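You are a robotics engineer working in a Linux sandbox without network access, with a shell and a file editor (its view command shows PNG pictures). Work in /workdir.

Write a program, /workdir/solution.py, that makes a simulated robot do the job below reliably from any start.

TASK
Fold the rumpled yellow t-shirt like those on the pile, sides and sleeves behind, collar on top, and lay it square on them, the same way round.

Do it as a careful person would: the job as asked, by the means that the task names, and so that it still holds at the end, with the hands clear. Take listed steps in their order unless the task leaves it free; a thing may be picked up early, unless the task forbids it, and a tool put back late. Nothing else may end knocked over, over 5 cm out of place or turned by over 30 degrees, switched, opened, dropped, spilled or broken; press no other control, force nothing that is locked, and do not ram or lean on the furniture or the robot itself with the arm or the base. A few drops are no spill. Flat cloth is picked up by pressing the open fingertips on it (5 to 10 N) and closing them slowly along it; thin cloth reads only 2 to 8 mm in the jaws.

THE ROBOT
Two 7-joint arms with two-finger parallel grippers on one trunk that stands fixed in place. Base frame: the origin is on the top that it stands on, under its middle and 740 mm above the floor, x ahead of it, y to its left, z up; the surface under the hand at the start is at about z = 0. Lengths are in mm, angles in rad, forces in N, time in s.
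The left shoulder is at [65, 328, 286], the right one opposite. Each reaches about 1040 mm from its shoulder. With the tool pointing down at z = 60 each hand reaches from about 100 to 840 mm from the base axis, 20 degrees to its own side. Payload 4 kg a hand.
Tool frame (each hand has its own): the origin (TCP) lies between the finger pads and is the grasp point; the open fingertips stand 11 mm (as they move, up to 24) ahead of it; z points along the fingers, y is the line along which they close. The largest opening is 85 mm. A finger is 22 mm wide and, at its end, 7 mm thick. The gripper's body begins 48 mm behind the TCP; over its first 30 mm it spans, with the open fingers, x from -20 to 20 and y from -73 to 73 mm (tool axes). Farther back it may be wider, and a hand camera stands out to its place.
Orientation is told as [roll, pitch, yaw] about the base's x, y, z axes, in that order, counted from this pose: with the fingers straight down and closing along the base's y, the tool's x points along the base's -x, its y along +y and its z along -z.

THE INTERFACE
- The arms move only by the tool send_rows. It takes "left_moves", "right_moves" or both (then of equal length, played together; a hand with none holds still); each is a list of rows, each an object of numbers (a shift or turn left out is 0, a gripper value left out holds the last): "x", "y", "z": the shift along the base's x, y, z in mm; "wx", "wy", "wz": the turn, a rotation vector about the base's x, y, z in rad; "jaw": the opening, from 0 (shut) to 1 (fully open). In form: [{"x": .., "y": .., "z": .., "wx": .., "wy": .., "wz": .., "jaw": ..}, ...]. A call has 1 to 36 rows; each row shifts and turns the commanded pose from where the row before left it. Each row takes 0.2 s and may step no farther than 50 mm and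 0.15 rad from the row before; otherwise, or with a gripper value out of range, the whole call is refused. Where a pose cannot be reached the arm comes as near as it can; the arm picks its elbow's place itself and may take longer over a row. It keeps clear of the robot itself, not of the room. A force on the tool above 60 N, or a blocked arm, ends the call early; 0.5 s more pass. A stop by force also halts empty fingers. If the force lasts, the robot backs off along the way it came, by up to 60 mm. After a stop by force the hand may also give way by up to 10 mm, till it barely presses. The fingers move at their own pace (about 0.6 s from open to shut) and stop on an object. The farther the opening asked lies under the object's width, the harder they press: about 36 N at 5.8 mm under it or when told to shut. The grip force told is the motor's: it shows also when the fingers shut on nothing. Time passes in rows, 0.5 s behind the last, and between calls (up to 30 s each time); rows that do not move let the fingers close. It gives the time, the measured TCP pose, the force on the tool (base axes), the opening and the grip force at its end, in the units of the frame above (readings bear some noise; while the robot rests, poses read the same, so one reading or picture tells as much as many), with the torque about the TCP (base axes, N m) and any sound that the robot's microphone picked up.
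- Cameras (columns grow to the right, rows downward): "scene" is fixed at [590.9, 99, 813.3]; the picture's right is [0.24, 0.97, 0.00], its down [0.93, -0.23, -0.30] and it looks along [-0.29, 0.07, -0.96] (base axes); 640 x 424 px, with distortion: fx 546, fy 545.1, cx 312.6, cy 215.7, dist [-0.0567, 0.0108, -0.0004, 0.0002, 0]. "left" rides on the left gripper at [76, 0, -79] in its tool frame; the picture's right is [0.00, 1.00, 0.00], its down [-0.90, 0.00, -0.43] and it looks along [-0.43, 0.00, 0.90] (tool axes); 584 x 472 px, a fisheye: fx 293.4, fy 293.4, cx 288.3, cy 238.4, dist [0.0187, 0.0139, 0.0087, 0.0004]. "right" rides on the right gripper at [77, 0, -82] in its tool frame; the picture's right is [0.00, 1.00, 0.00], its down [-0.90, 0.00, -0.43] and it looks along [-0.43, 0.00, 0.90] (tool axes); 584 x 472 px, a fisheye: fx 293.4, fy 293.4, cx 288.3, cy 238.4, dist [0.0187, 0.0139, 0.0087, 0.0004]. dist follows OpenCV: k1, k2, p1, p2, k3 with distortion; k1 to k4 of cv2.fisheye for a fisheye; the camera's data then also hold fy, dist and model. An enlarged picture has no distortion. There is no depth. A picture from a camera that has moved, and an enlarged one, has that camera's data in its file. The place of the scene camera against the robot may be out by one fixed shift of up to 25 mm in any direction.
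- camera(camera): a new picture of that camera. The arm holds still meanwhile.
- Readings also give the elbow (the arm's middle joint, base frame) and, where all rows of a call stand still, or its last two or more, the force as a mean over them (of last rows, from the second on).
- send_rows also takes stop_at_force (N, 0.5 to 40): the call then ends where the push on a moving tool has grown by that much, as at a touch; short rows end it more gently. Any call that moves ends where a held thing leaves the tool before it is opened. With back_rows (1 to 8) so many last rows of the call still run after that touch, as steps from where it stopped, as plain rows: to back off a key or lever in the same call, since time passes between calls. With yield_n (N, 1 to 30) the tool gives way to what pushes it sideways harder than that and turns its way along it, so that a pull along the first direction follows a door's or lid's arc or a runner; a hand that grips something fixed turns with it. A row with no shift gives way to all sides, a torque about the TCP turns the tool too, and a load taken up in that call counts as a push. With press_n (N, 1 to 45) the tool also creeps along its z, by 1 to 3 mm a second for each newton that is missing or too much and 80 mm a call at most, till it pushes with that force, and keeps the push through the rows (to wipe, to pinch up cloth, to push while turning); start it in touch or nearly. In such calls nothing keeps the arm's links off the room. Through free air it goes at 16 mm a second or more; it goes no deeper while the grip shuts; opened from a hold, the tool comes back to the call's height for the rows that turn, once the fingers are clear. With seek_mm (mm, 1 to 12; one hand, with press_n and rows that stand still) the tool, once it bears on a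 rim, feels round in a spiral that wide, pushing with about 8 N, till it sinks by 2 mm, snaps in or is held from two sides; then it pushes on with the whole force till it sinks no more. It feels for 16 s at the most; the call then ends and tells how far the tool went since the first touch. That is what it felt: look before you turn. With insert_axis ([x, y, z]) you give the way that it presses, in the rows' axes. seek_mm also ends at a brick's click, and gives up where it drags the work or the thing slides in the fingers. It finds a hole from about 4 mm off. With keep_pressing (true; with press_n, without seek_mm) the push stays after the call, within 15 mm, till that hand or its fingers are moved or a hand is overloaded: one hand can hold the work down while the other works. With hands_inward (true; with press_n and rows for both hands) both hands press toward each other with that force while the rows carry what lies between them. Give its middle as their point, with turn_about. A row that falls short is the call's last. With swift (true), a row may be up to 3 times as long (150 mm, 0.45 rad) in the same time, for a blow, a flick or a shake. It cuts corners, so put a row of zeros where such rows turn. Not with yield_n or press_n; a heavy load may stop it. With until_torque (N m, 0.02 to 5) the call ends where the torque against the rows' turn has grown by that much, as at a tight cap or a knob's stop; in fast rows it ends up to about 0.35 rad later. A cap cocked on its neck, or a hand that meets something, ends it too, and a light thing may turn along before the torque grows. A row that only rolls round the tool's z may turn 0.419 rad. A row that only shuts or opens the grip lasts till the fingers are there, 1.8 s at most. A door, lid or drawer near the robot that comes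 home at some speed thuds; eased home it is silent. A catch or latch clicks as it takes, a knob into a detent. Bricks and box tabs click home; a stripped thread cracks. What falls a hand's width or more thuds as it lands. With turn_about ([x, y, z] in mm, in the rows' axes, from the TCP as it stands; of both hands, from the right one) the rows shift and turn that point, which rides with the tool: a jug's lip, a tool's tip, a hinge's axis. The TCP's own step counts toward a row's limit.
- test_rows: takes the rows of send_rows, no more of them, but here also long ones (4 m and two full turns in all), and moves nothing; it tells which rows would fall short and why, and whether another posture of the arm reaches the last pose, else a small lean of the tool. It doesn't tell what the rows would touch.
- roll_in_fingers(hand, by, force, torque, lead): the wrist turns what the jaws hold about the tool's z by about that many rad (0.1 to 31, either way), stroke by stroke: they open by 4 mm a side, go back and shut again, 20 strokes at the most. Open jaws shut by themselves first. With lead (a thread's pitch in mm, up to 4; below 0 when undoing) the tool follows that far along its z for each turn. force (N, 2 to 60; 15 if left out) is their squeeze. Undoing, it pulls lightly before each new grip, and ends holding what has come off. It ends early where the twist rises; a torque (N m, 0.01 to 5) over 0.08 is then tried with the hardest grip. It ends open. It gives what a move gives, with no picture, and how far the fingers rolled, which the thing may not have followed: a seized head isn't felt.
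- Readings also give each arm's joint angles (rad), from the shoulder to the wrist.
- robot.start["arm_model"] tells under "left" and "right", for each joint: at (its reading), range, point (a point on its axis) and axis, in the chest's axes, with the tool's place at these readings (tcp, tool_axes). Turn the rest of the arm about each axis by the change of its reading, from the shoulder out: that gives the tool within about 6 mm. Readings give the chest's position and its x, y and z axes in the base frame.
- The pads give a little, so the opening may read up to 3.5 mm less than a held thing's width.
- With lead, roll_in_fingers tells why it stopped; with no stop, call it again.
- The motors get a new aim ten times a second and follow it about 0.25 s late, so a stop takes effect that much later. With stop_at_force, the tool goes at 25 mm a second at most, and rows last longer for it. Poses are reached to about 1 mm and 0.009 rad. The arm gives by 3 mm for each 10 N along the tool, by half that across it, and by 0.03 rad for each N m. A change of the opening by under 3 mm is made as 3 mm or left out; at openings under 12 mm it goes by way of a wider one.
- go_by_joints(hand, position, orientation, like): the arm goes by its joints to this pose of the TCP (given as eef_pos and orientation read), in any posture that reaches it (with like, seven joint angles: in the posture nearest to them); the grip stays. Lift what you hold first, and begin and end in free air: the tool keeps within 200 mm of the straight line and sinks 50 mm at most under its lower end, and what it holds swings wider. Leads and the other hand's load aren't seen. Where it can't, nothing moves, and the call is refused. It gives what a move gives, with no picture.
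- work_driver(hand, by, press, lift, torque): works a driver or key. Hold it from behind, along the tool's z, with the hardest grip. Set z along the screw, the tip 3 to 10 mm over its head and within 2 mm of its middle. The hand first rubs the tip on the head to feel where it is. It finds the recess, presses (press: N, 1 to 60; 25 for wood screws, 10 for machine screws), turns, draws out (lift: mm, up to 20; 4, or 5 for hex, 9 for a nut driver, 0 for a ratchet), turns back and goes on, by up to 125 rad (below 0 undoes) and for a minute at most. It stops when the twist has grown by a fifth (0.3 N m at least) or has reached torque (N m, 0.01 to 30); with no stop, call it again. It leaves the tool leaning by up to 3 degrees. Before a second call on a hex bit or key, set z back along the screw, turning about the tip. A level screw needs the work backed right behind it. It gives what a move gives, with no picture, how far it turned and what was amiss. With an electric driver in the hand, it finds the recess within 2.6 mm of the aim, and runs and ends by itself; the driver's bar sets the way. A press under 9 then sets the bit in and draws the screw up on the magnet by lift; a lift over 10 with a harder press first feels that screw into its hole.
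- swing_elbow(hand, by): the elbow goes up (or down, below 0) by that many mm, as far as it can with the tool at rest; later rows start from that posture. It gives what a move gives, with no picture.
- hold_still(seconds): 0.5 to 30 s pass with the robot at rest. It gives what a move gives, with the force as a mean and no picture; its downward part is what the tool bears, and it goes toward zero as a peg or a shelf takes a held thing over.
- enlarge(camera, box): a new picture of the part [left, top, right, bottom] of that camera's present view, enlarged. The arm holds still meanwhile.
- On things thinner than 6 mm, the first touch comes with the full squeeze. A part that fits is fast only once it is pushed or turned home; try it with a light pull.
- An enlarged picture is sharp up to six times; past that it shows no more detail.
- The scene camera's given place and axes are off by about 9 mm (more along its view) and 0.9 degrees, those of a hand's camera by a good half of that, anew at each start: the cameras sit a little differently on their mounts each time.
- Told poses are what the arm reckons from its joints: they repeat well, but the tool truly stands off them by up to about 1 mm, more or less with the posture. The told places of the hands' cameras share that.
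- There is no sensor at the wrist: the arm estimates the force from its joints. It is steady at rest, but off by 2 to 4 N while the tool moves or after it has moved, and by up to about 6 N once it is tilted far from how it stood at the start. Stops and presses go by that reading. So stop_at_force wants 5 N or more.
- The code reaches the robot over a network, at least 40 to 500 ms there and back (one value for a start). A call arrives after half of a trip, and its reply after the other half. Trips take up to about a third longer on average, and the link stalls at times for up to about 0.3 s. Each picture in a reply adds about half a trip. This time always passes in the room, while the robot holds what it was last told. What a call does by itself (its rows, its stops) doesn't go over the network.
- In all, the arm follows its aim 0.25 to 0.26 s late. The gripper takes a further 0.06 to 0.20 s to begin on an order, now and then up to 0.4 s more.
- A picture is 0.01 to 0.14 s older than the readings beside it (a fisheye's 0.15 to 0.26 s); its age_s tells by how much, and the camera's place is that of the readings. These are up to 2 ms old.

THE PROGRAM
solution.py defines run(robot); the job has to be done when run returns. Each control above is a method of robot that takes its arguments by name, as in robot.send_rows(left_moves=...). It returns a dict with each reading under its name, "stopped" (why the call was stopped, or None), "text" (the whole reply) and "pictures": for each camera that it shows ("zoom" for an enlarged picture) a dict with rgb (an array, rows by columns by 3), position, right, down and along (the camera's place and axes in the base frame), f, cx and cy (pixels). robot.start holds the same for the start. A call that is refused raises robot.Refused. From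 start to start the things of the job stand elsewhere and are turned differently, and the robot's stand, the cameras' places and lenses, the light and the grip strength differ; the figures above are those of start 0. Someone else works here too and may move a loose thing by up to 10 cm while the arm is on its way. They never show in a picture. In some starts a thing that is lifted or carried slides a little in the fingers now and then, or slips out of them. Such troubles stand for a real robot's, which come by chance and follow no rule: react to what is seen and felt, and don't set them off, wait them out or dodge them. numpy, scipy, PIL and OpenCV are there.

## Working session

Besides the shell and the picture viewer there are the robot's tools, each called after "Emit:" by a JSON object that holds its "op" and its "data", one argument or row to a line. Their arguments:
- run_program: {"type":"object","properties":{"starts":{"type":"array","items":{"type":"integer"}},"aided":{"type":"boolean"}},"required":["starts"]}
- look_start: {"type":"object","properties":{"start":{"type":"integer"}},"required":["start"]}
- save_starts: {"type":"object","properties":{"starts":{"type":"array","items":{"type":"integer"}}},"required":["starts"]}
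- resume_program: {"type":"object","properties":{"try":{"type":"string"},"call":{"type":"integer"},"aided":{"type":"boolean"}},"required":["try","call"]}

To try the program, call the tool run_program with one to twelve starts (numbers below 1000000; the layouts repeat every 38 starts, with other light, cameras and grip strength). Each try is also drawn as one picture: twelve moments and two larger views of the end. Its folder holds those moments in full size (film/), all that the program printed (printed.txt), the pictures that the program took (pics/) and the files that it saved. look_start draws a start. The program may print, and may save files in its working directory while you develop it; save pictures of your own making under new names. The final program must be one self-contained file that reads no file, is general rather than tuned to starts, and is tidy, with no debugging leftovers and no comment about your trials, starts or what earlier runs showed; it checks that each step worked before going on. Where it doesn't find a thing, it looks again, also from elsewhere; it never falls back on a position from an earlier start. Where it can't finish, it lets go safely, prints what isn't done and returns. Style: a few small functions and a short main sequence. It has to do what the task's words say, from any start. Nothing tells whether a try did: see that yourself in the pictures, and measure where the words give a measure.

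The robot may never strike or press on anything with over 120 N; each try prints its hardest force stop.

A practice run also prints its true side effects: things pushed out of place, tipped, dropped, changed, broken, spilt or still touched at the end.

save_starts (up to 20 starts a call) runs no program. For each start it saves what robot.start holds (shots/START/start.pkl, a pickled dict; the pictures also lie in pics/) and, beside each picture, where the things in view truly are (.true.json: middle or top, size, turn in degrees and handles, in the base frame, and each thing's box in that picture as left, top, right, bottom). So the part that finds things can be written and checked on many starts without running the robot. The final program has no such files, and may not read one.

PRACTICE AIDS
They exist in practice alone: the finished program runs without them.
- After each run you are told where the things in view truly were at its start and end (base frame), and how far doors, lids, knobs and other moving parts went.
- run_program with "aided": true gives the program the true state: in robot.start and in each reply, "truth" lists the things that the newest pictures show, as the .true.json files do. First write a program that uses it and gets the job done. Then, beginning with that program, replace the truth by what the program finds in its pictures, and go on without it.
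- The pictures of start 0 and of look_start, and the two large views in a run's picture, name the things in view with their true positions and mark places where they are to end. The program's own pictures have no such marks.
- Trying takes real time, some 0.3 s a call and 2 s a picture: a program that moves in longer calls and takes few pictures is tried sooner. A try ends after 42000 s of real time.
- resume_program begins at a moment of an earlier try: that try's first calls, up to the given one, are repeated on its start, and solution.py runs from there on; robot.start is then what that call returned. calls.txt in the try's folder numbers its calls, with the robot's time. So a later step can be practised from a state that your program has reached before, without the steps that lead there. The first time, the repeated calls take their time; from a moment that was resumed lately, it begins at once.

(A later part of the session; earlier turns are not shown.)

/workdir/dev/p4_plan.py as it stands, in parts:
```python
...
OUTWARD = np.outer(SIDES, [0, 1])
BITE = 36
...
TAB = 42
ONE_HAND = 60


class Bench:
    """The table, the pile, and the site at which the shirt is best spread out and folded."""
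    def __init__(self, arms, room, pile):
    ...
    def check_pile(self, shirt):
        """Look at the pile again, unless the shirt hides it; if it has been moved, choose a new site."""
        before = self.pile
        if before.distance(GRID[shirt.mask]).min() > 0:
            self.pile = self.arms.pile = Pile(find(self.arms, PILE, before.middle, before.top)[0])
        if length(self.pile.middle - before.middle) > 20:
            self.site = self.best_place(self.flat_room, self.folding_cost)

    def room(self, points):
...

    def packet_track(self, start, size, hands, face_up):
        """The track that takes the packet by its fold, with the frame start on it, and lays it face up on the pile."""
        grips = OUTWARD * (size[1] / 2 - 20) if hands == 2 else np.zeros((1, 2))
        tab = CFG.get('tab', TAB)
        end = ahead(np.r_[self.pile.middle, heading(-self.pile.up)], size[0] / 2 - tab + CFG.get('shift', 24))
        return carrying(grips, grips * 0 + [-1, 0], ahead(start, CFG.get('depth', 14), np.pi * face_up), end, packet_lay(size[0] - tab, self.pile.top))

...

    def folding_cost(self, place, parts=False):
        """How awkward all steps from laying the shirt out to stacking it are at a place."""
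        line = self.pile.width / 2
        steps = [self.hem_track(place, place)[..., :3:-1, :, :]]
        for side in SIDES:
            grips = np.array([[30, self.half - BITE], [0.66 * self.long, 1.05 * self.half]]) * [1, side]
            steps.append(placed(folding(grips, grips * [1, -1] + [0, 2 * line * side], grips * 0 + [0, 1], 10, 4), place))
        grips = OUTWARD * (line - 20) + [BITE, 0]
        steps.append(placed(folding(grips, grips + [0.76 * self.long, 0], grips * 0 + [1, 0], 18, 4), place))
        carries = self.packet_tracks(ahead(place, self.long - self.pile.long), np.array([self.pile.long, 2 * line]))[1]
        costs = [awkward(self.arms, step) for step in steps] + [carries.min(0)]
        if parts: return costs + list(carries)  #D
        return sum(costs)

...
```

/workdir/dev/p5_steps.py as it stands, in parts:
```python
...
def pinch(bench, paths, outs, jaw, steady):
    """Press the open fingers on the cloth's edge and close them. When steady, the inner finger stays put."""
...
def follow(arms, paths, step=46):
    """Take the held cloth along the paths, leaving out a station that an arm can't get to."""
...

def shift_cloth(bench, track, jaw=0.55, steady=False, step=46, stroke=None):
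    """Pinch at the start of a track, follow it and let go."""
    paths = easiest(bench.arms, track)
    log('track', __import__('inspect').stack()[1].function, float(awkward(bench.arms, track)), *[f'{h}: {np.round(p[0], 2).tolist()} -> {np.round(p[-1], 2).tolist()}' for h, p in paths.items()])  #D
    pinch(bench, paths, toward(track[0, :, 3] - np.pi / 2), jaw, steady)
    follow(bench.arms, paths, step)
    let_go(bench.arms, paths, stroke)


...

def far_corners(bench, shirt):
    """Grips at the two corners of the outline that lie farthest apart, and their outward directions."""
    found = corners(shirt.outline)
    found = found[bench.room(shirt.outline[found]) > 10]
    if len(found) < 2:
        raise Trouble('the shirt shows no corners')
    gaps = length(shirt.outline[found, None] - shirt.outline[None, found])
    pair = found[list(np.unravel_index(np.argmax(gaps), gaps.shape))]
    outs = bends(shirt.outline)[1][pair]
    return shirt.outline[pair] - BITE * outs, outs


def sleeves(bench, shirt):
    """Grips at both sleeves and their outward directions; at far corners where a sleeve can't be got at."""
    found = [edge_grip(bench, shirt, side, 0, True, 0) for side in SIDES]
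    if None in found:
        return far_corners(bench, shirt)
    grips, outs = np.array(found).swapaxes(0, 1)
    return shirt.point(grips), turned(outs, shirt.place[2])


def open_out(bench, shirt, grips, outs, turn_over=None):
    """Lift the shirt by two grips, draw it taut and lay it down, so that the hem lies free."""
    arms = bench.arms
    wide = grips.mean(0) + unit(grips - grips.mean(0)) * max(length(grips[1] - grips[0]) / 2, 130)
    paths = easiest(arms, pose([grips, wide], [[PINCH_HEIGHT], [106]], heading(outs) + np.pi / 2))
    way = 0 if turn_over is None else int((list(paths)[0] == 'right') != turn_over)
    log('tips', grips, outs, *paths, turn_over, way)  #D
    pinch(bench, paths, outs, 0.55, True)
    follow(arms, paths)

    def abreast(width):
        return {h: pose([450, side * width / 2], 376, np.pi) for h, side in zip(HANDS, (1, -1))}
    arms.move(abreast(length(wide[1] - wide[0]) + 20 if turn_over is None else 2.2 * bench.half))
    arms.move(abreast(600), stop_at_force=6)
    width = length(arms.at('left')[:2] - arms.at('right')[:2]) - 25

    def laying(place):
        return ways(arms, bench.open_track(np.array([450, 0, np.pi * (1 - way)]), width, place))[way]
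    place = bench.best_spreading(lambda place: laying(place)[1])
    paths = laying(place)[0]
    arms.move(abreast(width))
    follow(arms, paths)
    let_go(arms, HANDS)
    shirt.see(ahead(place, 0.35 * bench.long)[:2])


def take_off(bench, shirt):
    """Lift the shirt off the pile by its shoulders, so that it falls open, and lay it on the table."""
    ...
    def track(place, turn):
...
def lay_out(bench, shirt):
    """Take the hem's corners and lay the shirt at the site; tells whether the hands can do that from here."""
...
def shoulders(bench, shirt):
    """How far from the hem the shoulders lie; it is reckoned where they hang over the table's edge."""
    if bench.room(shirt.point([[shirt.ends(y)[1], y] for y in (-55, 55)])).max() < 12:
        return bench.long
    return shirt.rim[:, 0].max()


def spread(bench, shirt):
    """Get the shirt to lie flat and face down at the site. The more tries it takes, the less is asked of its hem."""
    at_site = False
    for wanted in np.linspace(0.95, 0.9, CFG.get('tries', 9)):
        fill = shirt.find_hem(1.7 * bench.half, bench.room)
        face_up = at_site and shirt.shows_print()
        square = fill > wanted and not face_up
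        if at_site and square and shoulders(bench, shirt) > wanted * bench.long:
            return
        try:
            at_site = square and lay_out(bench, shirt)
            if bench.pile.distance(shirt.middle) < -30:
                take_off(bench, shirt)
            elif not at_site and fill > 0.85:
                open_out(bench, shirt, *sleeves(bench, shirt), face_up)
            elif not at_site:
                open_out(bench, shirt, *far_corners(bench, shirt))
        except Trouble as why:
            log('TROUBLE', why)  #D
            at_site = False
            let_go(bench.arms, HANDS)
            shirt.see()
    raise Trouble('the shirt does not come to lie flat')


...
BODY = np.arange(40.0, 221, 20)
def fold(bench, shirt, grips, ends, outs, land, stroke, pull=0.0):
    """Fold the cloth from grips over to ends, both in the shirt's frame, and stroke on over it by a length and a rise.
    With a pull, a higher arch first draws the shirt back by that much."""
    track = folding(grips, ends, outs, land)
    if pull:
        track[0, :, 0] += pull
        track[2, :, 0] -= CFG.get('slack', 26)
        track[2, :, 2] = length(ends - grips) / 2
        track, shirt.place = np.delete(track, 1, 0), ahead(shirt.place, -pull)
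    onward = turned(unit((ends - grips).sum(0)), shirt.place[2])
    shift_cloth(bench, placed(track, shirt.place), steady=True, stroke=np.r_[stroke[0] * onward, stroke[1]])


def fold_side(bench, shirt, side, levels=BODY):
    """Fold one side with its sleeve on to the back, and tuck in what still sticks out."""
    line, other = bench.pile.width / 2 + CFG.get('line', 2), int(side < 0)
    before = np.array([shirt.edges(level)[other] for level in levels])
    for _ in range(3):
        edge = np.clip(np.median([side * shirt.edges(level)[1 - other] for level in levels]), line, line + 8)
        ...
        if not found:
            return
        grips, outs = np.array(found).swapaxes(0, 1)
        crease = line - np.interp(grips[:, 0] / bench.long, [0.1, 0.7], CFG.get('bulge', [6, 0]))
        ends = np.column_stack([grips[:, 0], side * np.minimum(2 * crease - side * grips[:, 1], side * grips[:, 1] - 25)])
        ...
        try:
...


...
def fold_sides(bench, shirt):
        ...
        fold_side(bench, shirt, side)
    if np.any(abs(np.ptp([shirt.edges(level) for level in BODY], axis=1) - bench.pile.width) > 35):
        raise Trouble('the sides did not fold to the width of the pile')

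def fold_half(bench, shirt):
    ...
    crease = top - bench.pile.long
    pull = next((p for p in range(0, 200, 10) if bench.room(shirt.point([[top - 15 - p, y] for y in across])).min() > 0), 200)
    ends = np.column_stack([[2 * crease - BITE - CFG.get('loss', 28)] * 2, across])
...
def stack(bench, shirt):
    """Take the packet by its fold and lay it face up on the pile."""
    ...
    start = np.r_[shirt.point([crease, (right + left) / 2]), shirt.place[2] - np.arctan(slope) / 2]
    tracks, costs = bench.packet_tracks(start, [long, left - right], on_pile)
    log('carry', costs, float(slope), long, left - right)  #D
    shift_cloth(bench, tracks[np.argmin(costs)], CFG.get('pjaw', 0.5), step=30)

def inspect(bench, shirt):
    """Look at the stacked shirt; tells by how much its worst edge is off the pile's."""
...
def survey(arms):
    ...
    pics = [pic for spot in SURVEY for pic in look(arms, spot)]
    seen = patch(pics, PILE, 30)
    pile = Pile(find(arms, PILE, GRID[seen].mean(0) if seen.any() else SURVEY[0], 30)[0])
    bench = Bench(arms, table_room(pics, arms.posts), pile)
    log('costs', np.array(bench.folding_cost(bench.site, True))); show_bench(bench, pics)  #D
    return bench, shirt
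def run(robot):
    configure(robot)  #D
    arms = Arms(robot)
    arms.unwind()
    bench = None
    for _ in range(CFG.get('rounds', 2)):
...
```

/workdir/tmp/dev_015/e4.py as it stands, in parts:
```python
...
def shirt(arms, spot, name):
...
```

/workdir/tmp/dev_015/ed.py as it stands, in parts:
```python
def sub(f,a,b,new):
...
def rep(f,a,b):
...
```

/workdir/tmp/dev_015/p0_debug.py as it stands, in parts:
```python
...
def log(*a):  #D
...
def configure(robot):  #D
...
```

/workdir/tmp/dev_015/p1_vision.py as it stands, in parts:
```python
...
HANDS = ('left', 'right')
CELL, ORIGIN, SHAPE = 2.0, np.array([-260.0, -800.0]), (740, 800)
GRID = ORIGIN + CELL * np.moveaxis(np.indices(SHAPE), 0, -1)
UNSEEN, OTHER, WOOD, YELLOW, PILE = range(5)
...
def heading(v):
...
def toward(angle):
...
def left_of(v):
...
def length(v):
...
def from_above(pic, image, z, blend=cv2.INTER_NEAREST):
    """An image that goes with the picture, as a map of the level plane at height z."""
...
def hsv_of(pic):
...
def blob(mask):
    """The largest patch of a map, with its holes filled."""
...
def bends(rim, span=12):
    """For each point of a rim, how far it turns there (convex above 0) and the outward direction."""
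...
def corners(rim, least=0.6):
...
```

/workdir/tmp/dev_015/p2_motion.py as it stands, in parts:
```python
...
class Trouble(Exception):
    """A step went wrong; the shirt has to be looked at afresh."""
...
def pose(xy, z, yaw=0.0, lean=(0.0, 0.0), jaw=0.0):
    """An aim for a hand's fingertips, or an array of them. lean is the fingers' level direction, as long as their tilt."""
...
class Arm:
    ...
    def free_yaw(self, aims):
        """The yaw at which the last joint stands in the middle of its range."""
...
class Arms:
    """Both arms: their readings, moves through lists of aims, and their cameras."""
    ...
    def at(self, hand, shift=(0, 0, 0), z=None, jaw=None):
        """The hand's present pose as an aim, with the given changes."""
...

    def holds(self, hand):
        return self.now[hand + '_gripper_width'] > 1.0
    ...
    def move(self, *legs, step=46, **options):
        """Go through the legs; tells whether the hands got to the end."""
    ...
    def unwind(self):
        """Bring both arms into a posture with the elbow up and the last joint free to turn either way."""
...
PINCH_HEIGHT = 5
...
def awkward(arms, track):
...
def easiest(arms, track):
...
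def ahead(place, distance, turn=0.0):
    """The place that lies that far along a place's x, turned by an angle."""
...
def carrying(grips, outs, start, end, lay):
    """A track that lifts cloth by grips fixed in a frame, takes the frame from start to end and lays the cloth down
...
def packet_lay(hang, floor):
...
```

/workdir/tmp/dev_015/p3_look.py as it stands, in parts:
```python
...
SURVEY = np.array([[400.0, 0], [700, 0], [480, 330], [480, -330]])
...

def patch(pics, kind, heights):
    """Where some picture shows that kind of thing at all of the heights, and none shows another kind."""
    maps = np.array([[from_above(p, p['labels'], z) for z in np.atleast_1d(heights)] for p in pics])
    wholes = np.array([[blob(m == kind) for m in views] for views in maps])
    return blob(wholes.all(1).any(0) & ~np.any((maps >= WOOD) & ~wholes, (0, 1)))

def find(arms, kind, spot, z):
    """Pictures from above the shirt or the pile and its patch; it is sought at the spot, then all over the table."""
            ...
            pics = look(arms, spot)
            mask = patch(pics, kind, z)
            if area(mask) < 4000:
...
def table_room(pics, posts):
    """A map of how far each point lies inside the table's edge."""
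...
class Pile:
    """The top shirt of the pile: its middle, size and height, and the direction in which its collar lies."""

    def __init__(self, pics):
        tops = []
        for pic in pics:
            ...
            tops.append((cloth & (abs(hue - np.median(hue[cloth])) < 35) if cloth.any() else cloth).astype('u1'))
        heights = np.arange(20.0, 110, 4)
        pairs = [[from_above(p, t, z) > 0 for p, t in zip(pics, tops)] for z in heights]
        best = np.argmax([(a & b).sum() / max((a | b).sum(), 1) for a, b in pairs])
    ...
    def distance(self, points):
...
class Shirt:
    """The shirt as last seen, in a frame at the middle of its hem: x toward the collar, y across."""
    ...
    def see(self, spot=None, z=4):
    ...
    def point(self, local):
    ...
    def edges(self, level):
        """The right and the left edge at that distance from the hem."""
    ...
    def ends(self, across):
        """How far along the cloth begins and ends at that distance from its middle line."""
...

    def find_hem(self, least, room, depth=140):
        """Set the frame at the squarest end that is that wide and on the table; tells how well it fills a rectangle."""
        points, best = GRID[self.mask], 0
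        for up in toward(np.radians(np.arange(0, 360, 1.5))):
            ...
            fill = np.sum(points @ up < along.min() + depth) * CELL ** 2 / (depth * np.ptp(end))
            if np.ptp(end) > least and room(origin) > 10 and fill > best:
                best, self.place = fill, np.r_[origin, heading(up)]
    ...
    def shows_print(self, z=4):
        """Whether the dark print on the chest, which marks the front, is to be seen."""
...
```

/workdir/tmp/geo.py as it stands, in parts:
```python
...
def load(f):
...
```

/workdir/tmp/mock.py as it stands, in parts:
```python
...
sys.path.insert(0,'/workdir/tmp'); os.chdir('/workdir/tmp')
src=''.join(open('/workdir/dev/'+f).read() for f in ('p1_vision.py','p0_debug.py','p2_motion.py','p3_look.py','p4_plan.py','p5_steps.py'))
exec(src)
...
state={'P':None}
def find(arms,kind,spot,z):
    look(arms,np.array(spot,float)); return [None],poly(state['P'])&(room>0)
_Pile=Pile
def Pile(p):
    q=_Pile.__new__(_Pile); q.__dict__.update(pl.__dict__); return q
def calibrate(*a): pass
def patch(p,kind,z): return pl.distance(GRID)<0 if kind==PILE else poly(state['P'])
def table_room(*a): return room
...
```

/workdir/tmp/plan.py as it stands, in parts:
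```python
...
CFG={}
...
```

View /workdir/tmp/v.png

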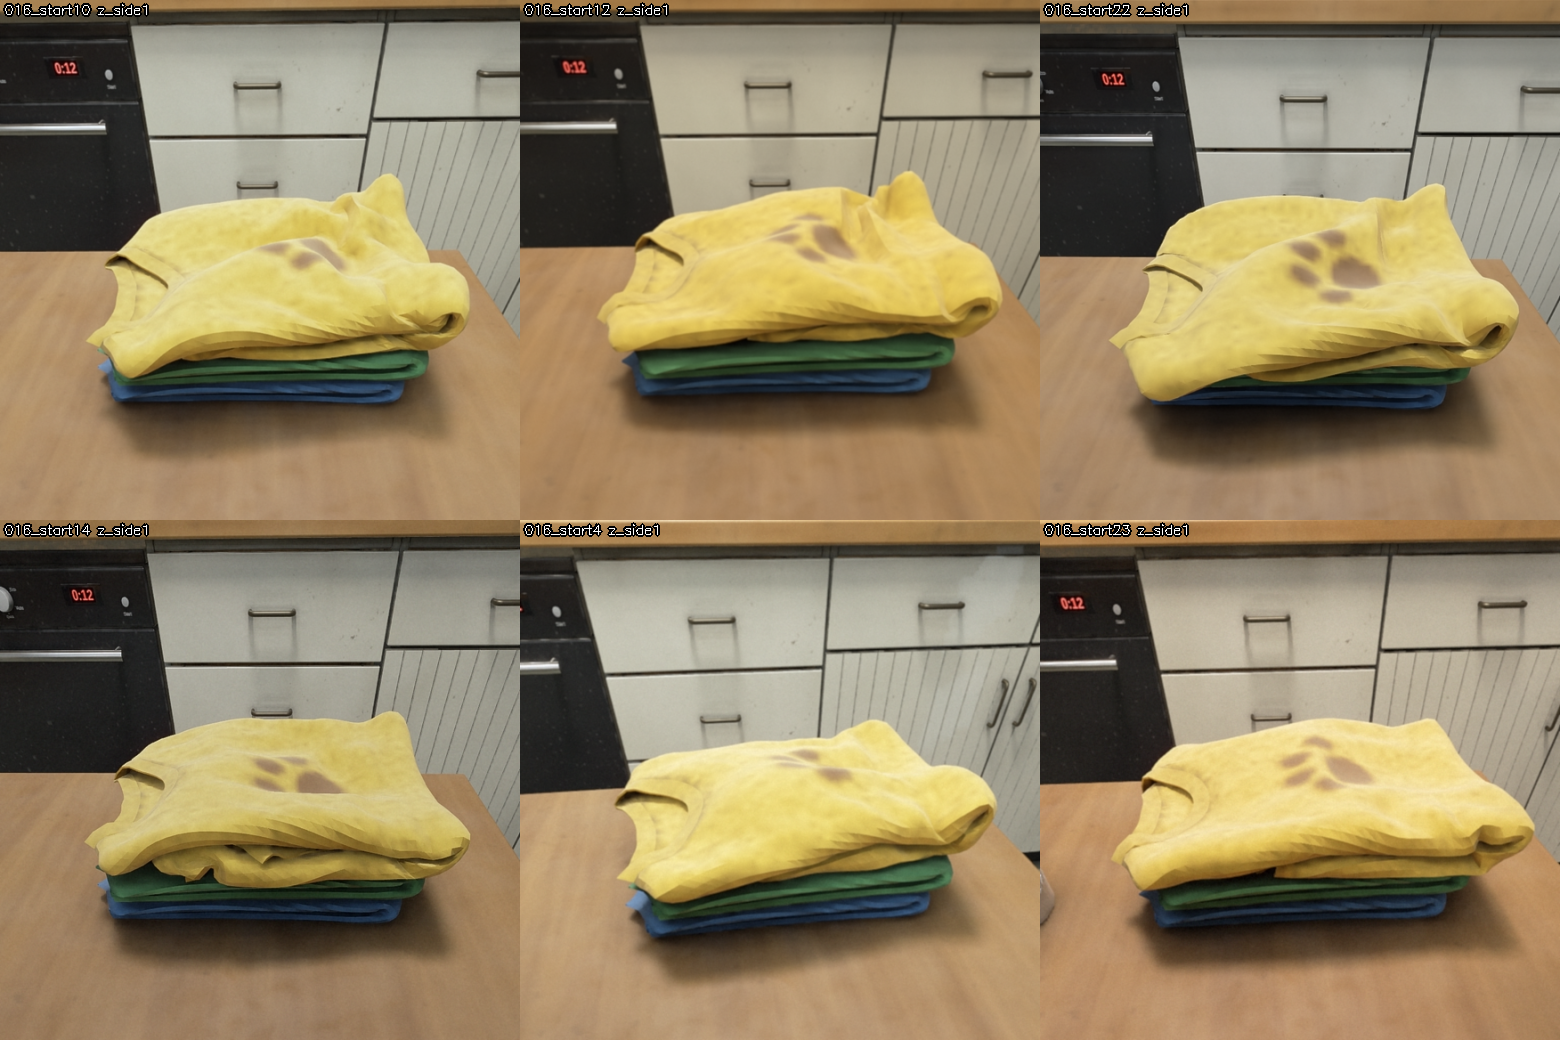

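```bash
cd /workdir/dev; cat ed.py; cat > e9.py <<'E'
from ed import *
# pile only on the table
rep('p3_look.py','''def patch(pics, kind, heights):
    """Where some picture shows that kind of thing at all of the heights, and none shows another kind."""
''','''def patch(pics, kind, heights, within=True):
    """Where some picture shows that kind of thing at all of the heights, and none shows another kind."""
''')
rep('p3_look.py','blob(m == kind) for m','blob((m == kind) & within) for m')
rep('p3_look.py','def find(arms, kind, spot, z):','def find(arms, kind, spot, z, within=True):')
rep('p3_look.py','mask = patch(pics, kind, z)','mask = patch(pics, kind, z, within)')
sub('p3_look.py','    def __init__(self, pics):\n        tops','        heights = np.arange(20.0','''    def __init__(self, arms, spot, table, z=30):
        pics, mask = find(arms, PILE, spot, z, table)
        tops = []
        for pic in pics:
            hue = hsv_of(pic)[0]
            usual = np.median(from_above(pic, hue, z)[mask])
            tops.append(((pic['labels'] == PILE) & (abs(hue - usual) < 35)).astype('u1'))
''')
rep('p3_look.py','pairs = [[from_above(p, t, z) > 0 for p, t in zip(pics, tops)] for z in heights]','pairs = [[(from_above(p, t, z) > 0) & table for p, t in zip(pics, tops)] for z in heights]')
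rep('p4_plan.py','Pile(find(self.arms, PILE, before.middle, before.top)[0])','Pile(self.arms, before.middle, self.room_map > 0)')
sub('p5_steps.py','    seen = patch(pics, PILE, 30)',"    log('costs'",'''    room = table_room(pics, arms.posts)
    seen = patch(pics, PILE, 30, room > 0)
    bench = Bench(arms, room, Pile(arms, GRID[seen].mean(0) if seen.any() else SURVEY[0], room > 0))
''')
# hem test
sub('p3_look.py','    def find_hem(','        points, best','''    def find_hem(self, width, room, depth=100):
        """Set the frame at the squarest end of about that width on the table; tells how well it fills a rectangle."""
''')
rep('p3_look.py','if np.ptp(end) > least and','if abs(np.ptp(end) / width - 1) < 0.15 and')
sub('p5_steps.py','def far_corners(','def sleeves(','''def far_corners(bench, shirt, third=False):
    """Grips at the two corners of the outline that lie farthest apart, and their outward directions.
    With third, the corner farthest off the line between them takes the place of the one nearer to it."""
    rim = shirt.outline
    found = corners(rim)
    found = found[bench.room(rim[found]) > 0]
    if len(found) < 2:
        raise Trouble('the shirt shows no corners')
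    gaps = length(rim[found, None] - rim[None, found])
    pair = found[list(np.unravel_index(np.argmax(gaps), gaps.shape))]
    if third:
        other = found[np.argmax(abs((rim[found] - rim[pair[0]]) @ left_of(rim[pair[1]] - rim[pair[0]])))]
        pair[np.argmin(length(rim[pair] - rim[other]))] = other
    outs = bends(rim)[1][pair]
    return rim[pair] - BITE * outs, outs


''')
sub('p5_steps.py','    paths = easiest(arms, pose([grips, wide]','    def laying(','''    paths = easiest(arms, pose([grips, grips, wide], [[PINCH_HEIGHT], [106], [106]], heading(outs) + np.pi / 2))
    way = 0 if turn_over is None else int((list(paths)[0] == 'right') != turn_over)
    log('tips', grips, outs, *paths, turn_over, way)  #D
    pinch(bench, paths, outs, 0.55, True)
    follow(arms, {h: path[:2] for h, path in paths.items()})
    arms.move({h: path[2] for h, path in paths.items()}, stop_at_force=10)

    def abreast(width):
        return {h: pose([450, side * width / 2], 376, np.pi) for h, side in zip(HANDS, (1, -1))}
    arms.move(abreast(arms.span()))
    arms.move(abreast(600), stop_at_force=6)
    width = arms.span() - 25

''')
rep('p2_motion.py','''    def holds(self, hand):''','''    def span(self):
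        return length(self.at('left')[:2] - self.at('right')[:2])

    def holds(self, hand):''')
sub('p5_steps.py','def spread(bench, shirt):',"        except Trouble as why:\n            log('TROUBLE', why)  #D\n            at_site",'''def spread(bench, shirt):
    """Get the shirt to lie flat and face down at the site, changing the grips where the same ones don't help."""
    at_site = False
    for attempt in range(CFG.get('tries', 13)):
        fill = shirt.find_hem(2 * bench.half, bench.room)
        face_up = at_site and shirt.shows_print()
        square = fill > 0.9 and abs(np.ptp(shirt.edges(90)) / bench.half - 2) < 0.12 and not face_up
        if at_site and square and shoulders(bench, shirt) > 0.95 * bench.long:
            return
        try:
            if attempt == CFG.get('scramble'): square = fill = 0; open_out(bench, shirt, *far_corners(bench, shirt, True)); continue  #D
            at_site = square and lay_out(bench, shirt)
            if bench.pile.distance(shirt.middle) < -30:
                take_off(bench, shirt)
            elif face_up or not at_site and fill > 0.86 and attempt % 4 < 3:
                open_out(bench, shirt, *sleeves(bench, shirt), face_up)
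            elif not at_site:
                open_out(bench, shirt, *far_corners(bench, shirt, attempt > 0 and attempt % 2 == 0))
''')
rep('p5_steps.py','''.max() < 12:
        return bench.long
''','''.max() < 12:
        return 1.03 * bench.long
''')
rep('p5_steps.py',"CFG.get('slack', 26)","CFG.get('slack', 15)")
rep('p5_steps.py',"[[top - 15 - p, y] for y in across]","[[top - 12 - p, y] for y in across]")
rep('p5_steps.py',"CFG.get('bulge', [6, 0])","CFG.get('bulge', [3, 0])")
rep('p5_steps.py',"    if np.any(abs(np.ptp([shirt.edges(level) for level in BODY], axis=1) - bench.pile.width) > 35):",
"""    too_wide = np.ptp([shirt.edges(level) for level in BODY], axis=1) - bench.pile.width
    if too_wide.max() > 35 or too_wide[-1] < -25:""")
# laying on far piles
rep('p5_steps.py','''def shift_cloth(bench, track, jaw=0.55, steady=False, step=46, stroke=None):
    """Pinch at the start of a track, follow it and let go."""
    paths = easiest(bench.arms, track)
''','''def shift_cloth(bench, track, jaw=0.55, steady=False, step=46, stroke=None, foresight=0):
    """Pinch at the start of a track, follow it and let go. With foresight, the hands
    pinch with that share of the sideways lean that they need in the end, so as not to twist the cloth."""
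    paths = easiest(bench.arms, track)
    for path in paths.values():
        across = toward(path[:, 3])
        path[:4, 4:6] += across[:4] * foresight * np.clip(path[-1, 4:6] @ across[-1], -0.8, 0.8)
''')
rep('p5_steps.py',"CFG.get('pjaw', 0.5), step=30)","CFG.get('pjaw', 0.5), step=30, stroke=np.r_[-CFG.get('away', (23, 33))[0] * bench.pile.up, CFG.get('away', (23, 33))[1]], foresight=CFG.get('match', 0))")
rep('p5_steps.py','''    arms = Arms(robot)
    arms.unwind()
''','''    if 'resume' in CFG: return resumed(robot)  #D
    arms = Arms(robot)
    arms.unwind()
''')
open('p0_debug.py','a').write('''def resumed(robot):  #D
    R = CFG['resume']; robot.start.update(R['start']); arms = Arms(robot)  #D
    for h in HANDS: arms.camera_error[h][:2] = R[h]; arms.yaw[h] = arms.arm[h].free_yaw(arms.at(h))  #D
    b = Bench.__new__(Bench); b.arms = arms; b.room_map = np.full(SHAPE, 500.); b.pile = arms.pile = p = Pile.__new__(Pile)  #D
    p.middle = np.array(R['pile'][:2]); p.width, p.long, p.top = R['pile'][2:5]; p.up = toward(np.radians(R['pile'][5])); b.check_pile = lambda s: 0  #D
    s = Shirt.__new__(Shirt); s.arms = arms; s.place = np.array(R['half']) / [1, 1, 57.3]; s.see(s.point([320, 0]), 10); s.place = ahead(s.place, s.ends(0)[0])  #D
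    stack(b, s)  #D
    with suppress(Trouble): inspect(b, s)  #D
''')
E
python3 e9.py; cat > rs.py <<'E'
import sys,pickle,re,numpy as np
# rs.py 016_start12 "dict(...)" -> solution.py that resumes at the carry
run=sys.argv[1]; cfg=eval(sys.argv[2]); L=open(f'/workdir/runs/{run}/log.txt').read().split('\n')
num=lambda k:[float(x) for x in re.findall(r'-?\d+\.?\d*',[l for l in L if l.startswith(k)][-1])]
d=pickle.load(open(f"/workdir/shots/{run.split('start')[1]}/start.pkl",'rb'))
import json
st=json.loads(json.dumps({k:d[k] for k in ('arm_model','chest position')},default=lambda a:a.tolist()))
cfg['resume']=dict(start=st,left=num('calib left')[:2],right=num('calib right')[:2],pile=num('pile'),half=num('half')[:3])
src=''.join(open('/workdir/dev/'+f).read() for f in ('p1_vision.py','p0_debug.py','p2_motion.py','p3_look.py','p4_plan.py','p5_steps.py'))
src+=f"\n\ndef configure(robot):\n    CFG.update({cfg}); log('cfg', {eval(sys.argv[2])})\n"
open('/workdir/solution.py','w').write(src)
E
cd ../tmp; sed -i 's/^def find(arms,kind,spot,z):/def find(arms,kind,spot,z,within=True):/; s/^def Pile(p):/def Pile(*p):/; s/^def patch(p,kind,z):/def patch(p,kind,z,w=True):/' mock.py; CFG="dict(match=0.8)" python3 mock.py 12 2>&1 | cut -c1-260 | grep -vE "^(edges|track fold|side)"; tail -32 ../runs/016_start12/calls.txt | cut -c1-110;  tail -26 ../runs/015_start13/calls.txt | cut -c1-110
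```

```text
def sub(f,a,b,new):
    s=open(f).read(); i=s.index(a); j=s.index(b,i) if b else len(s); open(f,'w').write(s[:i]+new+s[j:])
def rep(f,a,b):
    s=open(f).read(); assert s.count(a)==1,(f,a,s.count(a)); open(f,'w').write(s.replace(a,b))
cfg {'match': 0.8}
place [209.75, 10.65, -20.19] room 0.0 total 12.55
costs [1.56, 0.13, 0.13, 1.91, 8.83, 8.83, 63.39]
hem 0 [0.0, 0.0, 0.0] [0.0, 0.0] 619.25
tips [[531.77, -85.46], [573.45, 80.87]] [[-0.27, -0.96], [0.2, 0.98]] right left None 0
place [318.15, 118.57, -83.72] room 0.0 total 4.98
hem 1.0 [317.05, 117.98, -84.01] [-158.46, 157.91] 277.76
hemcost 1.4
track lay_out 1.4 left: [466.29, 122.68, 5.0, 2.47, 0.0, -0.0, 0.0] -> [274.44, 146.03, 8.0, 3.57, 0.1, 0.01, 0.0] right: [169.34, 89.59, 5.0, 4.04, 0.0, -0.0, 0.0] -> [171.34, -134.4, 8.0, 5.15, 0.13, -0.17, 0.0]
hem 0.99 [207.74, 11.44, -21.0] [-158.12, 158.76] 429.72
neck [428.06, -0.04]
flat [208.66, 10.14, -20.3] [-158.53, 158.6] [0.01, 415.41] 428.4
half [208.35, 10.05, -20.3] [[37.14, -70.5], [35.68, 70.5]] [[348.86, -70.5], [348.86, 70.5]] 0.0
packet [-0.18, -92.98] [222.09, 93.2] [[-0.0, 218.0], [0.0, 209.0], [0.0, 220.0]]
carry [8.83, 63.39] 0.0 222.02 184.04
track stack 8.83 right: [390.03, -133.81, 5.0, 1.62, -0.03, 0.64, 0.0] -> [834.84, 163.31, 66.0, 1.19, 0.36, 0.92, 0.0] left: [440.13, 1.24, 5.0, 4.36, 0.19, 0.5, 0.0] -> [936.69, 265.16, 66.0, 3.93, 0.6, 0.35, 0.0]
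end [-90.51, 93.34] [-110.31, 111.19] loose 0.0
rows 1508
89 233.8 s camera
90 234.2 s camera
91 239.7 s send_rows
92 241.3 s send_rows
93 245.3 s send_rows
94 248.7 s send_rows
95 251.7 s send_rows
96 256.7 s send_rows
97 259.8 s go_by_joints
98 266.8 s go_by_joints
99 269.6 s send_rows
100 269.9 s camera
101 270.2 s camera
102 274.3 s send_rows
103 274.5 s camera
104 274.9 s camera
105 282.9 s send_rows
106 284.3 s send_rows
107 287.6 s send_rows
108 295.6 s send_rows
109 296.9 s send_rows
110 300.1 s send_rows
111 306.9 s send_rows
112 307.1 s camera
113 307.5 s camera
114 308.2 s camera
115 308.6 s enlarge
116 313.2 s send_rows
117 313.4 s camera
118 313.8 s enlarge
119 318.5 s send_rows
120 320.3 s send_rows
88 222.3 s send_rows
89 222.4 s camera
90 222.6 s camera
91 226.4 s send_rows
92 226.5 s camera
93 226.7 s camera
94 235.8 s send_rows
95 237.1 s send_rows
96 245.1 s send_rows
97 253.9 s send_rows
98 255.3 s send_rows
99 258.2 s send_rows
100 265.8 s send_rows
101 266.7 s go_by_joints
102 268.8 s go_by_joints
103 272.0 s send_rows
104 272.1 s camera
105 272.3 s camera
106 272.7 s camera
107 272.9 s enlarge
108 277.3 s send_rows
109 277.4 s camera
110 277.6 s enlarge
111 281.8 s send_rows
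112 284.4 s send_rows
113 286.4 s send_rows
```

```bash
cd /workdir/dev; python3 rs.py 016_start12 "dict(match=0.8)"
```

```text
(no output)
```

Emit:
{"op": "resume_program", "data": {
  "try": "016_start12",
  "call": 101,
  "aided": true
}}

```text
start 12: the program ran to its end; ended at 318 s after 18 calls; force stops 0; side effects: none; picture: runs/017_start12/film.png
truly, at the start (base frame, mm): yellow t-shirt middle [568.0, -3.0, 32.0], its own corners (two of the hem, then the upper outer ends) [[507.0, 47.0, 1.0], [565.0, 4.0, 1.0], [537.0, -109.0, 1.0], [580.0, 91.0, 1.0]], the middle of its top edge [614.0, -76.0, 5.0], 20% lying open
truly, at the end (base frame, mm): yellow t-shirt middle [839.0, 185.0, 54.0], its own corners (two of the hem, then the upper outer ends) [[748.0, 168.0, 47.0], [847.0, 270.0, 47.0], [838.0, 239.0, 53.0], [776.0, 188.0, 43.0]], the middle of its top edge [741.0, 277.0, 43.0], 32% lying open
```

```bash
cd /workdir; ls runs | tail -2; cut -c1-230 runs/017*/log.txt
```

```text
016_start5
017_start12
cfg {'match': 0.8}
  travel[9] t=272.9 r=790 l:[322, 156, 424] F[0, 0, -2] w85.1 q-0.3,-0.2 r:[251, -276, 420] F[0, 0, 0] w84.7 q-0.1,-0.1
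   TRUE resumed name=yellow t-shirt centre=[459.0, -82.0, 13.0] corners=[[335.0, -134.0, 18.0], [542.0, -199.0, 2.0], [601.0, -47.0, 6.0], [396.0, 33.0, 10.0]] top_z=52.0 own_corners=[[520.0, -132.0, 21.0], [543.0, -77.0, 22.0], [
carry [9.01, 64.11] -0.03 233.01 178.78
track stack 9.01 right: [353.53, -117.21, 5.0, 1.63, -0.04, 0.64, 0.0] -> [847.61, 88.61, 60.0, 1.22, 0.34, 0.82, 0.0] left: [399.56, 13.72, 5.0, 4.37, 0.16, 0.47, 0.0] -> [942.72, 189.68, 60.0, 3.96, 0.65, 0.24, 0.0]
  travel[22] t=279.2 r=798 l:[395, 3, 126] F[0, 0, 0] w42.6 q-0.3,-2.6 r:[354, -132, 124] F[0, 2, -1] w42.6 q-0.3,-0.8
  pinch[3] t=280.7 r=805 l:[398, 4, 30] F[0, 1, 10] w43.3 q-0.3,-2.7 r:[356, -130, 29] F[0, 3, 12] w42.9 q-0.6,-0.2
  pinch[9] t=284.1 r=852 l:[394, -2, 32] F[2, -1, 8] w7.6 q-0.3,-2.7 r:[355, -136, 31] F[1, 4, 12] w6.5 q-0.5,-0.3
  follow[36] t=292.8 r=998 l:[882, 228, 138] F[-2, -3, -1] w7.2 q-0.3,-1.3 r:[796, 114, 133] F[-1, 3, 0] w6.1 q-0.1,-1.9
  follow[4] t=294.3 r=1053 l:[927, 186, 78] F[-2, -1, 1] w7.2 q-0.3,-1.5 r:[840, 72, 76] F[-3, 5, 4] w6.1 q-0.2,-1.8
  let_go[6] t=298.4 r=1099 l:[940, 171, 195] F[-1, -2, -2] w28.5 q-0.3,-1.4 r:[855, 54, 191] F[-2, 3, -2] w28.1 q-0.2,-1.8
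  travel[30] t=306.0 r=1105 l:[543, 333, 403] F[-2, -2, -3] w85.1 q-0.7,-0.2 r:[575, -64, 358] F[-1, 1, 0] w85.1 q-0.3,-0.4
   TRUE inspect name=yellow t-shirt centre=[839.0, 185.0, 54.0] corners=[[685.0, 196.0, 45.0], [853.0, 55.0, 59.0], [970.0, 184.0, 68.0], [792.0, 333.0, 52.0]] top_z=80.0 own_corners=[[748.0, 168.0, 47.0], [847.0, 270.0, 47.0], [8
end [-83.23, 98.71] [-125.23, 113.14] loose 10.65
   TRUE end name=yellow t-shirt centre=[839.0, 185.0, 54.0] corners=[[685.0, 196.0, 45.0], [853.0, 55.0, 59.0], [970.0, 184.0, 68.0], [792.0, 333.0, 52.0]] top_z=80.0 own_corners=[[748.0, 168.0, 47.0], [847.0, 270.0, 47.0], [838.0
  travel[18] t=312.3 r=1114 l:[390, 379, 400] F[0, -1, 0] w85.1 q-0.8,0.1 r:[634, 26, 80] F[-2, 3, 1] w85.1 q-0.9,1.0
  travel[19] t=317.6 r=1121 l:[390, 379, 400] F[0, 0, 0] w85.1 q-0.8,0.1 r:[390, -379, 400] F[1, 0, -1] w85.1 q-0.3,0.1
```

```bash
cd /workdir/dev; python3 rs.py 016_start12 "dict(match=0)"
```

```text
(no output)
```

Emit:
{"op": "resume_program", "data": {
  "try": "016_start12",
  "call": 101,
  "aided": true
}}

```text
start 12: the program ran to its end; ended at 324 s after 21 calls; force stops 0; side effects: none; picture: runs/018_start12/film.png
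truly, at the start (base frame, mm): yellow t-shirt middle [568.0, -3.0, 32.0], its own corners (two of the hem, then the upper outer ends) [[507.0, 47.0, 1.0], [565.0, 4.0, 1.0], [537.0, -109.0, 1.0], [580.0, 91.0, 1.0]], the middle of its top edge [614.0, -76.0, 5.0], 20% lying open
truly, at the end (base frame, mm): yellow t-shirt middle [848.0, 194.0, 55.0], its own corners (two of the hem, then the upper outer ends) [[771.0, 199.0, 48.0], [906.0, 290.0, 14.0], [865.0, 252.0, 52.0], [787.0, 183.0, 60.0]], the middle of its top edge [755.0, 289.0, 43.0], 30% lying open
```

```bash
cd /workdir/dev; python3 rs.py 016_start12 "dict(match=0.8,one=-5)"
```

```text
(no output)
```

Emit:
{"op": "resume_program", "data": {
  "try": "016_start12",
  "call": 101,
  "aided": true
}}

```text
start 12: the program ran to its end; ended at 317 s after 18 calls; force stops 0; side effects: none; picture: runs/019_start12/film.png
truly, at the start (base frame, mm): yellow t-shirt middle [568.0, -3.0, 32.0], its own corners (two of the hem, then the upper outer ends) [[507.0, 47.0, 1.0], [565.0, 4.0, 1.0], [537.0, -109.0, 1.0], [580.0, 91.0, 1.0]], the middle of its top edge [614.0, -76.0, 5.0], 20% lying open
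truly, at the end (base frame, mm): yellow t-shirt middle [831.0, 200.0, 60.0], its own corners (two of the hem, then the upper outer ends) [[749.0, 201.0, 46.0], [839.0, 259.0, 43.0], [841.0, 271.0, 60.0], [750.0, 193.0, 50.0]], the middle of its top edge [763.0, 261.0, 43.0], 26% lying open
```

```bash
cd /workdir; grep -hE "^(end|track|TROUBLE|cfg)|TRUE end" runs/01[789]*/log.txt | cut -c1-250; python3 dev/mont.py 3 450 runs/01[789]*/z_end1.png runs/01[789]*/z_side1.png
```

```text
cfg {'match': 0.8}
track stack 9.01 right: [353.53, -117.21, 5.0, 1.63, -0.04, 0.64, 0.0] -> [847.61, 88.61, 60.0, 1.22, 0.34, 0.82, 0.0] left: [399.56, 13.72, 5.0, 4.37, 0.16, 0.47, 0.0] -> [942.72, 189.68, 60.0, 3.96, 0.65, 0.24, 0.0]
end [-83.23, 98.71] [-125.23, 113.14] loose 10.65
   TRUE end name=yellow t-shirt centre=[839.0, 185.0, 54.0] corners=[[685.0, 196.0, 45.0], [853.0, 55.0, 59.0], [970.0, 184.0, 68.0], [792.0, 333.0, 52.0]] top_z=80.0 own_corners=[[748.0, 168.0, 47.0], [847.0, 270.0, 47.0], [838.0, 239.0, 53.0], [776
cfg {'match': 0}
track stack 9.01 right: [354.04, -117.07, 5.0, 1.63, 0.0, 0.0, 0.0] -> [846.93, 89.09, 60.0, 1.22, 0.34, 0.82, 0.0] left: [400.07, 14.11, 5.0, 4.37, 0.0, 0.0, 0.0] -> [942.2, 190.33, 60.0, 3.96, 0.65, 0.24, 0.0]
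end [-100.2, 84.28] [-123.68, 111.8] loose 4.28
   TRUE end name=yellow t-shirt centre=[848.0, 194.0, 55.0] corners=[[695.0, 215.0, 41.0], [849.0, 61.0, 64.0], [971.0, 183.0, 66.0], [833.0, 350.0, 46.0]] top_z=84.0 own_corners=[[771.0, 199.0, 48.0], [906.0, 290.0, 14.0], [865.0, 252.0, 52.0], [787
cfg {'match': 0.8, 'one': -5}
track stack 4.11 left: [377.04, -51.51, 5.0, 1.23, 0.13, 0.38, 0.0] -> [894.56, 139.71, 60.0, 0.82, 0.54, 0.19, 0.0]
end [-94.5, 86.2] [-103.81, 112.62] loose 6.78
   TRUE end name=yellow t-shirt centre=[831.0, 200.0, 60.0] corners=[[833.0, 81.0, 71.0], [951.0, 211.0, 62.0], [776.0, 305.0, 54.0], [708.0, 243.0, 50.0]] top_z=99.0 own_corners=[[749.0, 201.0, 46.0], [839.0, 259.0, 43.0], [841.0, 271.0, 60.0], [750
```

View /workdir/tmp/v.png

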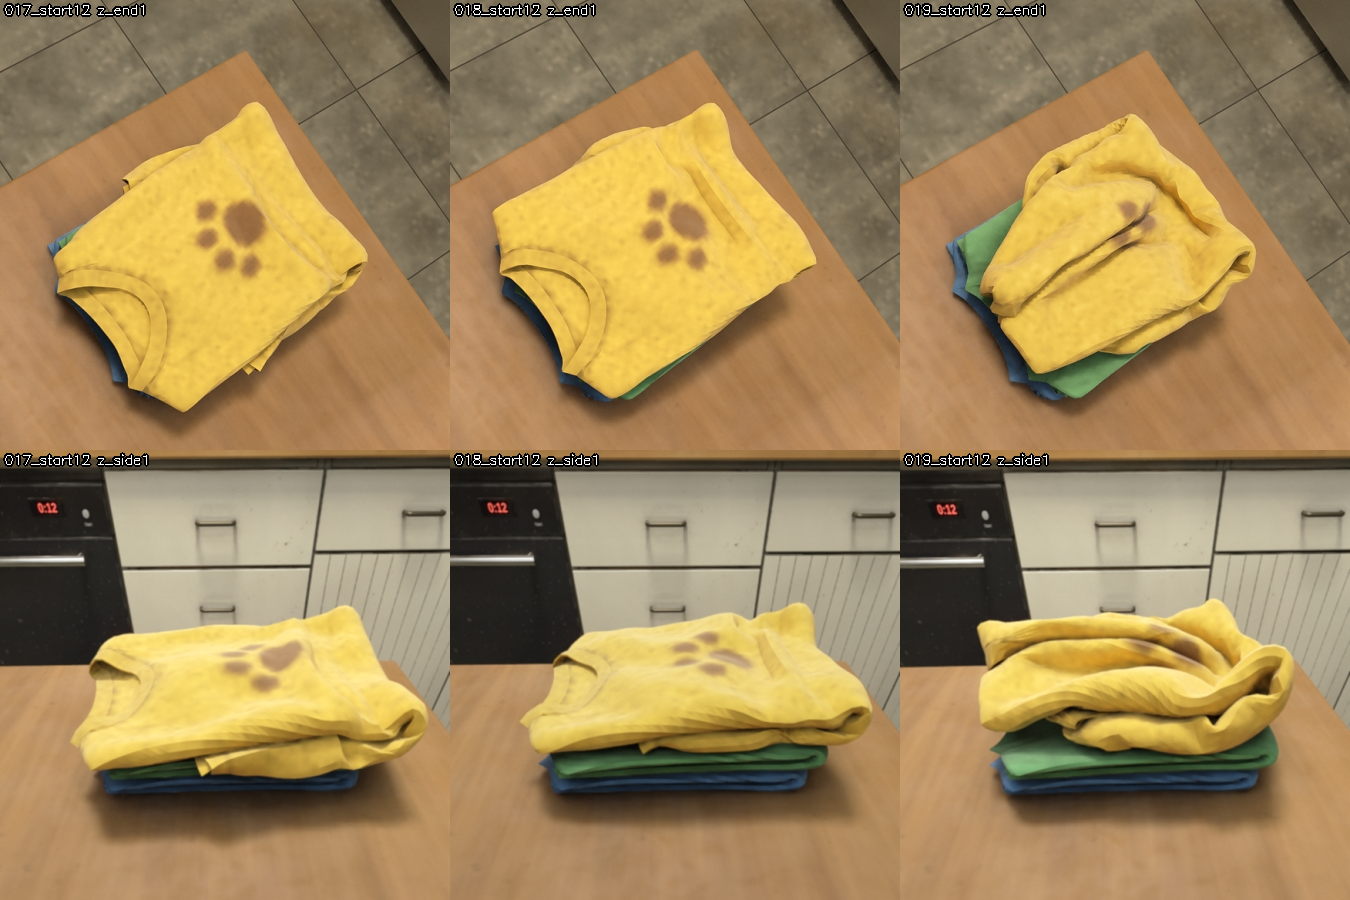

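```bash
cd /workdir/dev; cat > e10.py <<'E'
from ed import *
sub('p4_plan.py','    def packet_track(','    def folding_cost(','''    def packet_track(self, middle, size, edge, face_up):
        """The track that takes the packet, which lies about the frame middle, by an edge and lays it face up on the pile.
        The edge is 0 for its fold, 1 or -1 for a side."""
        deep, turn, tab, depth = size[abs(edge)], edge * np.pi / 2, CFG.get('tab', TAB), CFG.get('depth', 14)
        grips = OUTWARD * (size[1] / 2 - 20) + [0, CFG.get('off', 12) * edge]
        start = ahead(ahead(middle, 0, np.pi - turn), deep / 2 - depth) if face_up else ahead(ahead(middle, 0, turn), depth - deep / 2)
        end = ahead(np.r_[self.pile.middle, heading(-self.pile.up) - turn], deep / 2 - tab + CFG.get('shift', 22))
        return carrying(grips, grips * 0 + [-1, 0], start, end, packet_lay(deep - tab, self.pile.top))

    def packet_tracks(self, middle, size, face_up=False):
        """The tracks that take the packet to the pile and their costs; it keeps its shape best when held by its fold."""
        tracks = [self.packet_track(middle, size, edge, face_up) for edge in (0, 1, -1)]
        return tracks, np.array([awkward(self.arms, track[..., int(face_up):, :, :]) + CFG.get('aside', 60) * (i > 0) for i, track in enumerate(tracks)])

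''')
rep('p4_plan.py','ahead(place, self.long - self.pile.long), np.array','ahead(place, self.long - self.pile.long / 2), np.array')
rep('p4_plan.py','ONE_HAND = 60\n','')
rep('p5_steps.py','bench.packet_tracks(start, [long','bench.packet_tracks(ahead(start, long / 2), [long')
rep('p5_steps.py','''        path[:4, 4:6] += across[:4] * foresight * np.clip(path[-1, 4:6] @ across[-1], -0.8, 0.8)
''','''        lean = foresight * np.clip(path[-1, 4:6] @ across[-1], -0.8, 0.8)
        path[:4, 4:6] += lean * across[:4]
        path[0, 2] += 8 * abs(lean)
''')
E
python3 e10.py; cd ../tmp; for n in 12 13 24 1; do CFG="dict(aside=-20)" python3 mock.py $n 2>&1 | cut -c1-260 | grep -E "^(costs|carry|track stack|CRASH|TROUB)|Error"; done; cd ../dev; python3 rs.py 016_start12 "dict(match=0.5,aside=-200)"
```

```text
costs [1.56, 0.13, 0.13, 1.91, 8.83, 8.83, 69.15, 92.81]
carry [8.83, 68.59, 91.91] 0.0 222.02 184.04
track stack 8.83 right: [390.03, -133.81, 5.0, 1.62, 0.0, 0.0, 0.0] -> [833.43, 164.72, 66.0, 1.19, 0.36, 0.92, 0.0] left: [440.13, 1.24, 5.0, 4.36, 0.0, 0.0, 0.0] -> [935.28, 266.57, 66.0, 3.93, 0.6, 0.35, 0.0]
costs [1.78, 0.02, 0.02, 3.49, -18.6, 23.92, -18.6, -3.21]
carry [24.23, -18.59, -3.21] 0.01 221.31 184.27
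track stack 1.41 left: [385.56, 237.99, 5.0, 5.44, 0.0, 0.0, 0.0] -> [797.86, -139.86, 66.0, 4.71, 0.62, -0.01, 0.0] right: [481.63, 130.35, 5.0, 2.3, 0.0, 0.0, 0.0] -> [797.86, -284.14, 66.0, 1.57, 0.6, -0.0, 0.0]
costs [1.11, 0.17, 0.16, 3.76, 72.84, 72.84, 197.2, 235.53]
carry [74.17, 195.08, 232.63] -0.0 221.99 183.93
track stack 74.17 left: [397.73, 12.39, 5.0, -0.24, 0.0, 0.0, 0.0] -> [888.04, -281.0, 66.0, 0.8, 1.35, -0.39, 0.0] right: [470.23, -111.94, 5.0, 2.1, 0.0, 0.0, 0.0] -> [1031.96, -281.0, 66.0, 3.14, 1.1, 0.66, 0.0]
costs [1.24, 0.77, 0.78, 2.51, -8.57, 59.33, -8.57, -0.59]
carry [59.05, -8.59, -0.63] 0.0 219.83 184.83
track stack 11.41 left: [317.81, 59.12, 5.0, 0.09, 0.0, 0.0, 0.0] -> [479.58, 257.58, 66.0, 0.4, 0.0, 0.6, 0.0] right: [455.83, 15.22, 5.0, 2.83, 0.0, 0.0, 0.0] -> [624.42, 257.58, 66.0, 3.14, 0.0, 0.6, 0.0]
```

Emit:
{"op": "resume_program", "data": {
  "try": "016_start12",
  "call": 101,
  "aided": true
}}

```text
start 12: the program crashed; ended at 280 s after 5 calls; force stops 0; side effects: none; picture: runs/020_start12/film.png
truly, at the start (base frame, mm): yellow t-shirt middle [568.0, -3.0, 32.0], its own corners (two of the hem, then the upper outer ends) [[507.0, 47.0, 1.0], [565.0, 4.0, 1.0], [537.0, -109.0, 1.0], [580.0, 91.0, 1.0]], the middle of its top edge [614.0, -76.0, 5.0], 20% lying open
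truly, at the end (base frame, mm): yellow t-shirt middle [459.0, -82.0, 13.0], its own corners (two of the hem, then the upper outer ends) [[520.0, -132.0, 21.0], [543.0, -77.0, 22.0], [472.0, -44.0, 10.0], [456.0, -138.0, 17.0]], the middle of its top edge [578.0, -121.0, 2.0], 29% lying open
Traceback (most recent call last):
  File "solution.py", line 1090, in run
    if 'resume' in CFG: return resumed(robot)  #D
                               ~~~~~~~^^^^^^^
  File "solution.py", line 164, in resumed
    stack(b, s)  #D
    ~~~~~^^^^^^
  File "solution.py", line 1032, in stack
    shift_cloth(bench, tracks[np.argmin(costs)], CFG.get('pjaw', 0.5), step=30, stroke=np.r_[-CFG.get('away', (23, 33))[0] * bench.pile.up, CFG.get('away', (23, 33))[1]], foresight=CFG.get('match', 0))
    ~~~~~~~~~~~^^^^^^^^^^^^^^^^^^^^^^^^^^^^^^^^^^^^^^^^^^^^^^^^^^^^^^^^^^^^^^^^^^^^^^^^^^^^^^^^^^^^^^^^^^^^^^^^^^^^^^^^^^^^^^^^^^^^^^^^^^^^^^^^^^^^^^^^^^^^^^^^^^^^^^^^^^^^^^^^^^^^^^^^^^^^^^^^^^^^^^^^^^
  File "solution.py", line 799, in shift_cloth
    pinch(bench, paths, toward(track[0, :, 3] - np.pi / 2), jaw, steady)
    ~~~~~^^^^^^^^^^^^^^^^^^^^^^^^^^^^^^^^^^^^^^^^^^^^^^^^^^^^^^^^^^^^^^^
  File "solution.py", line 766, in pinch
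    raise Missed('the hands did not get to the cloth')
<run_path>.Missed: the hands did not get to the cloth
```

```bash
cd /workdir/dev; python3 rs.py 016_start12 "dict(match=0.6)"
```

```text
(no output)
```

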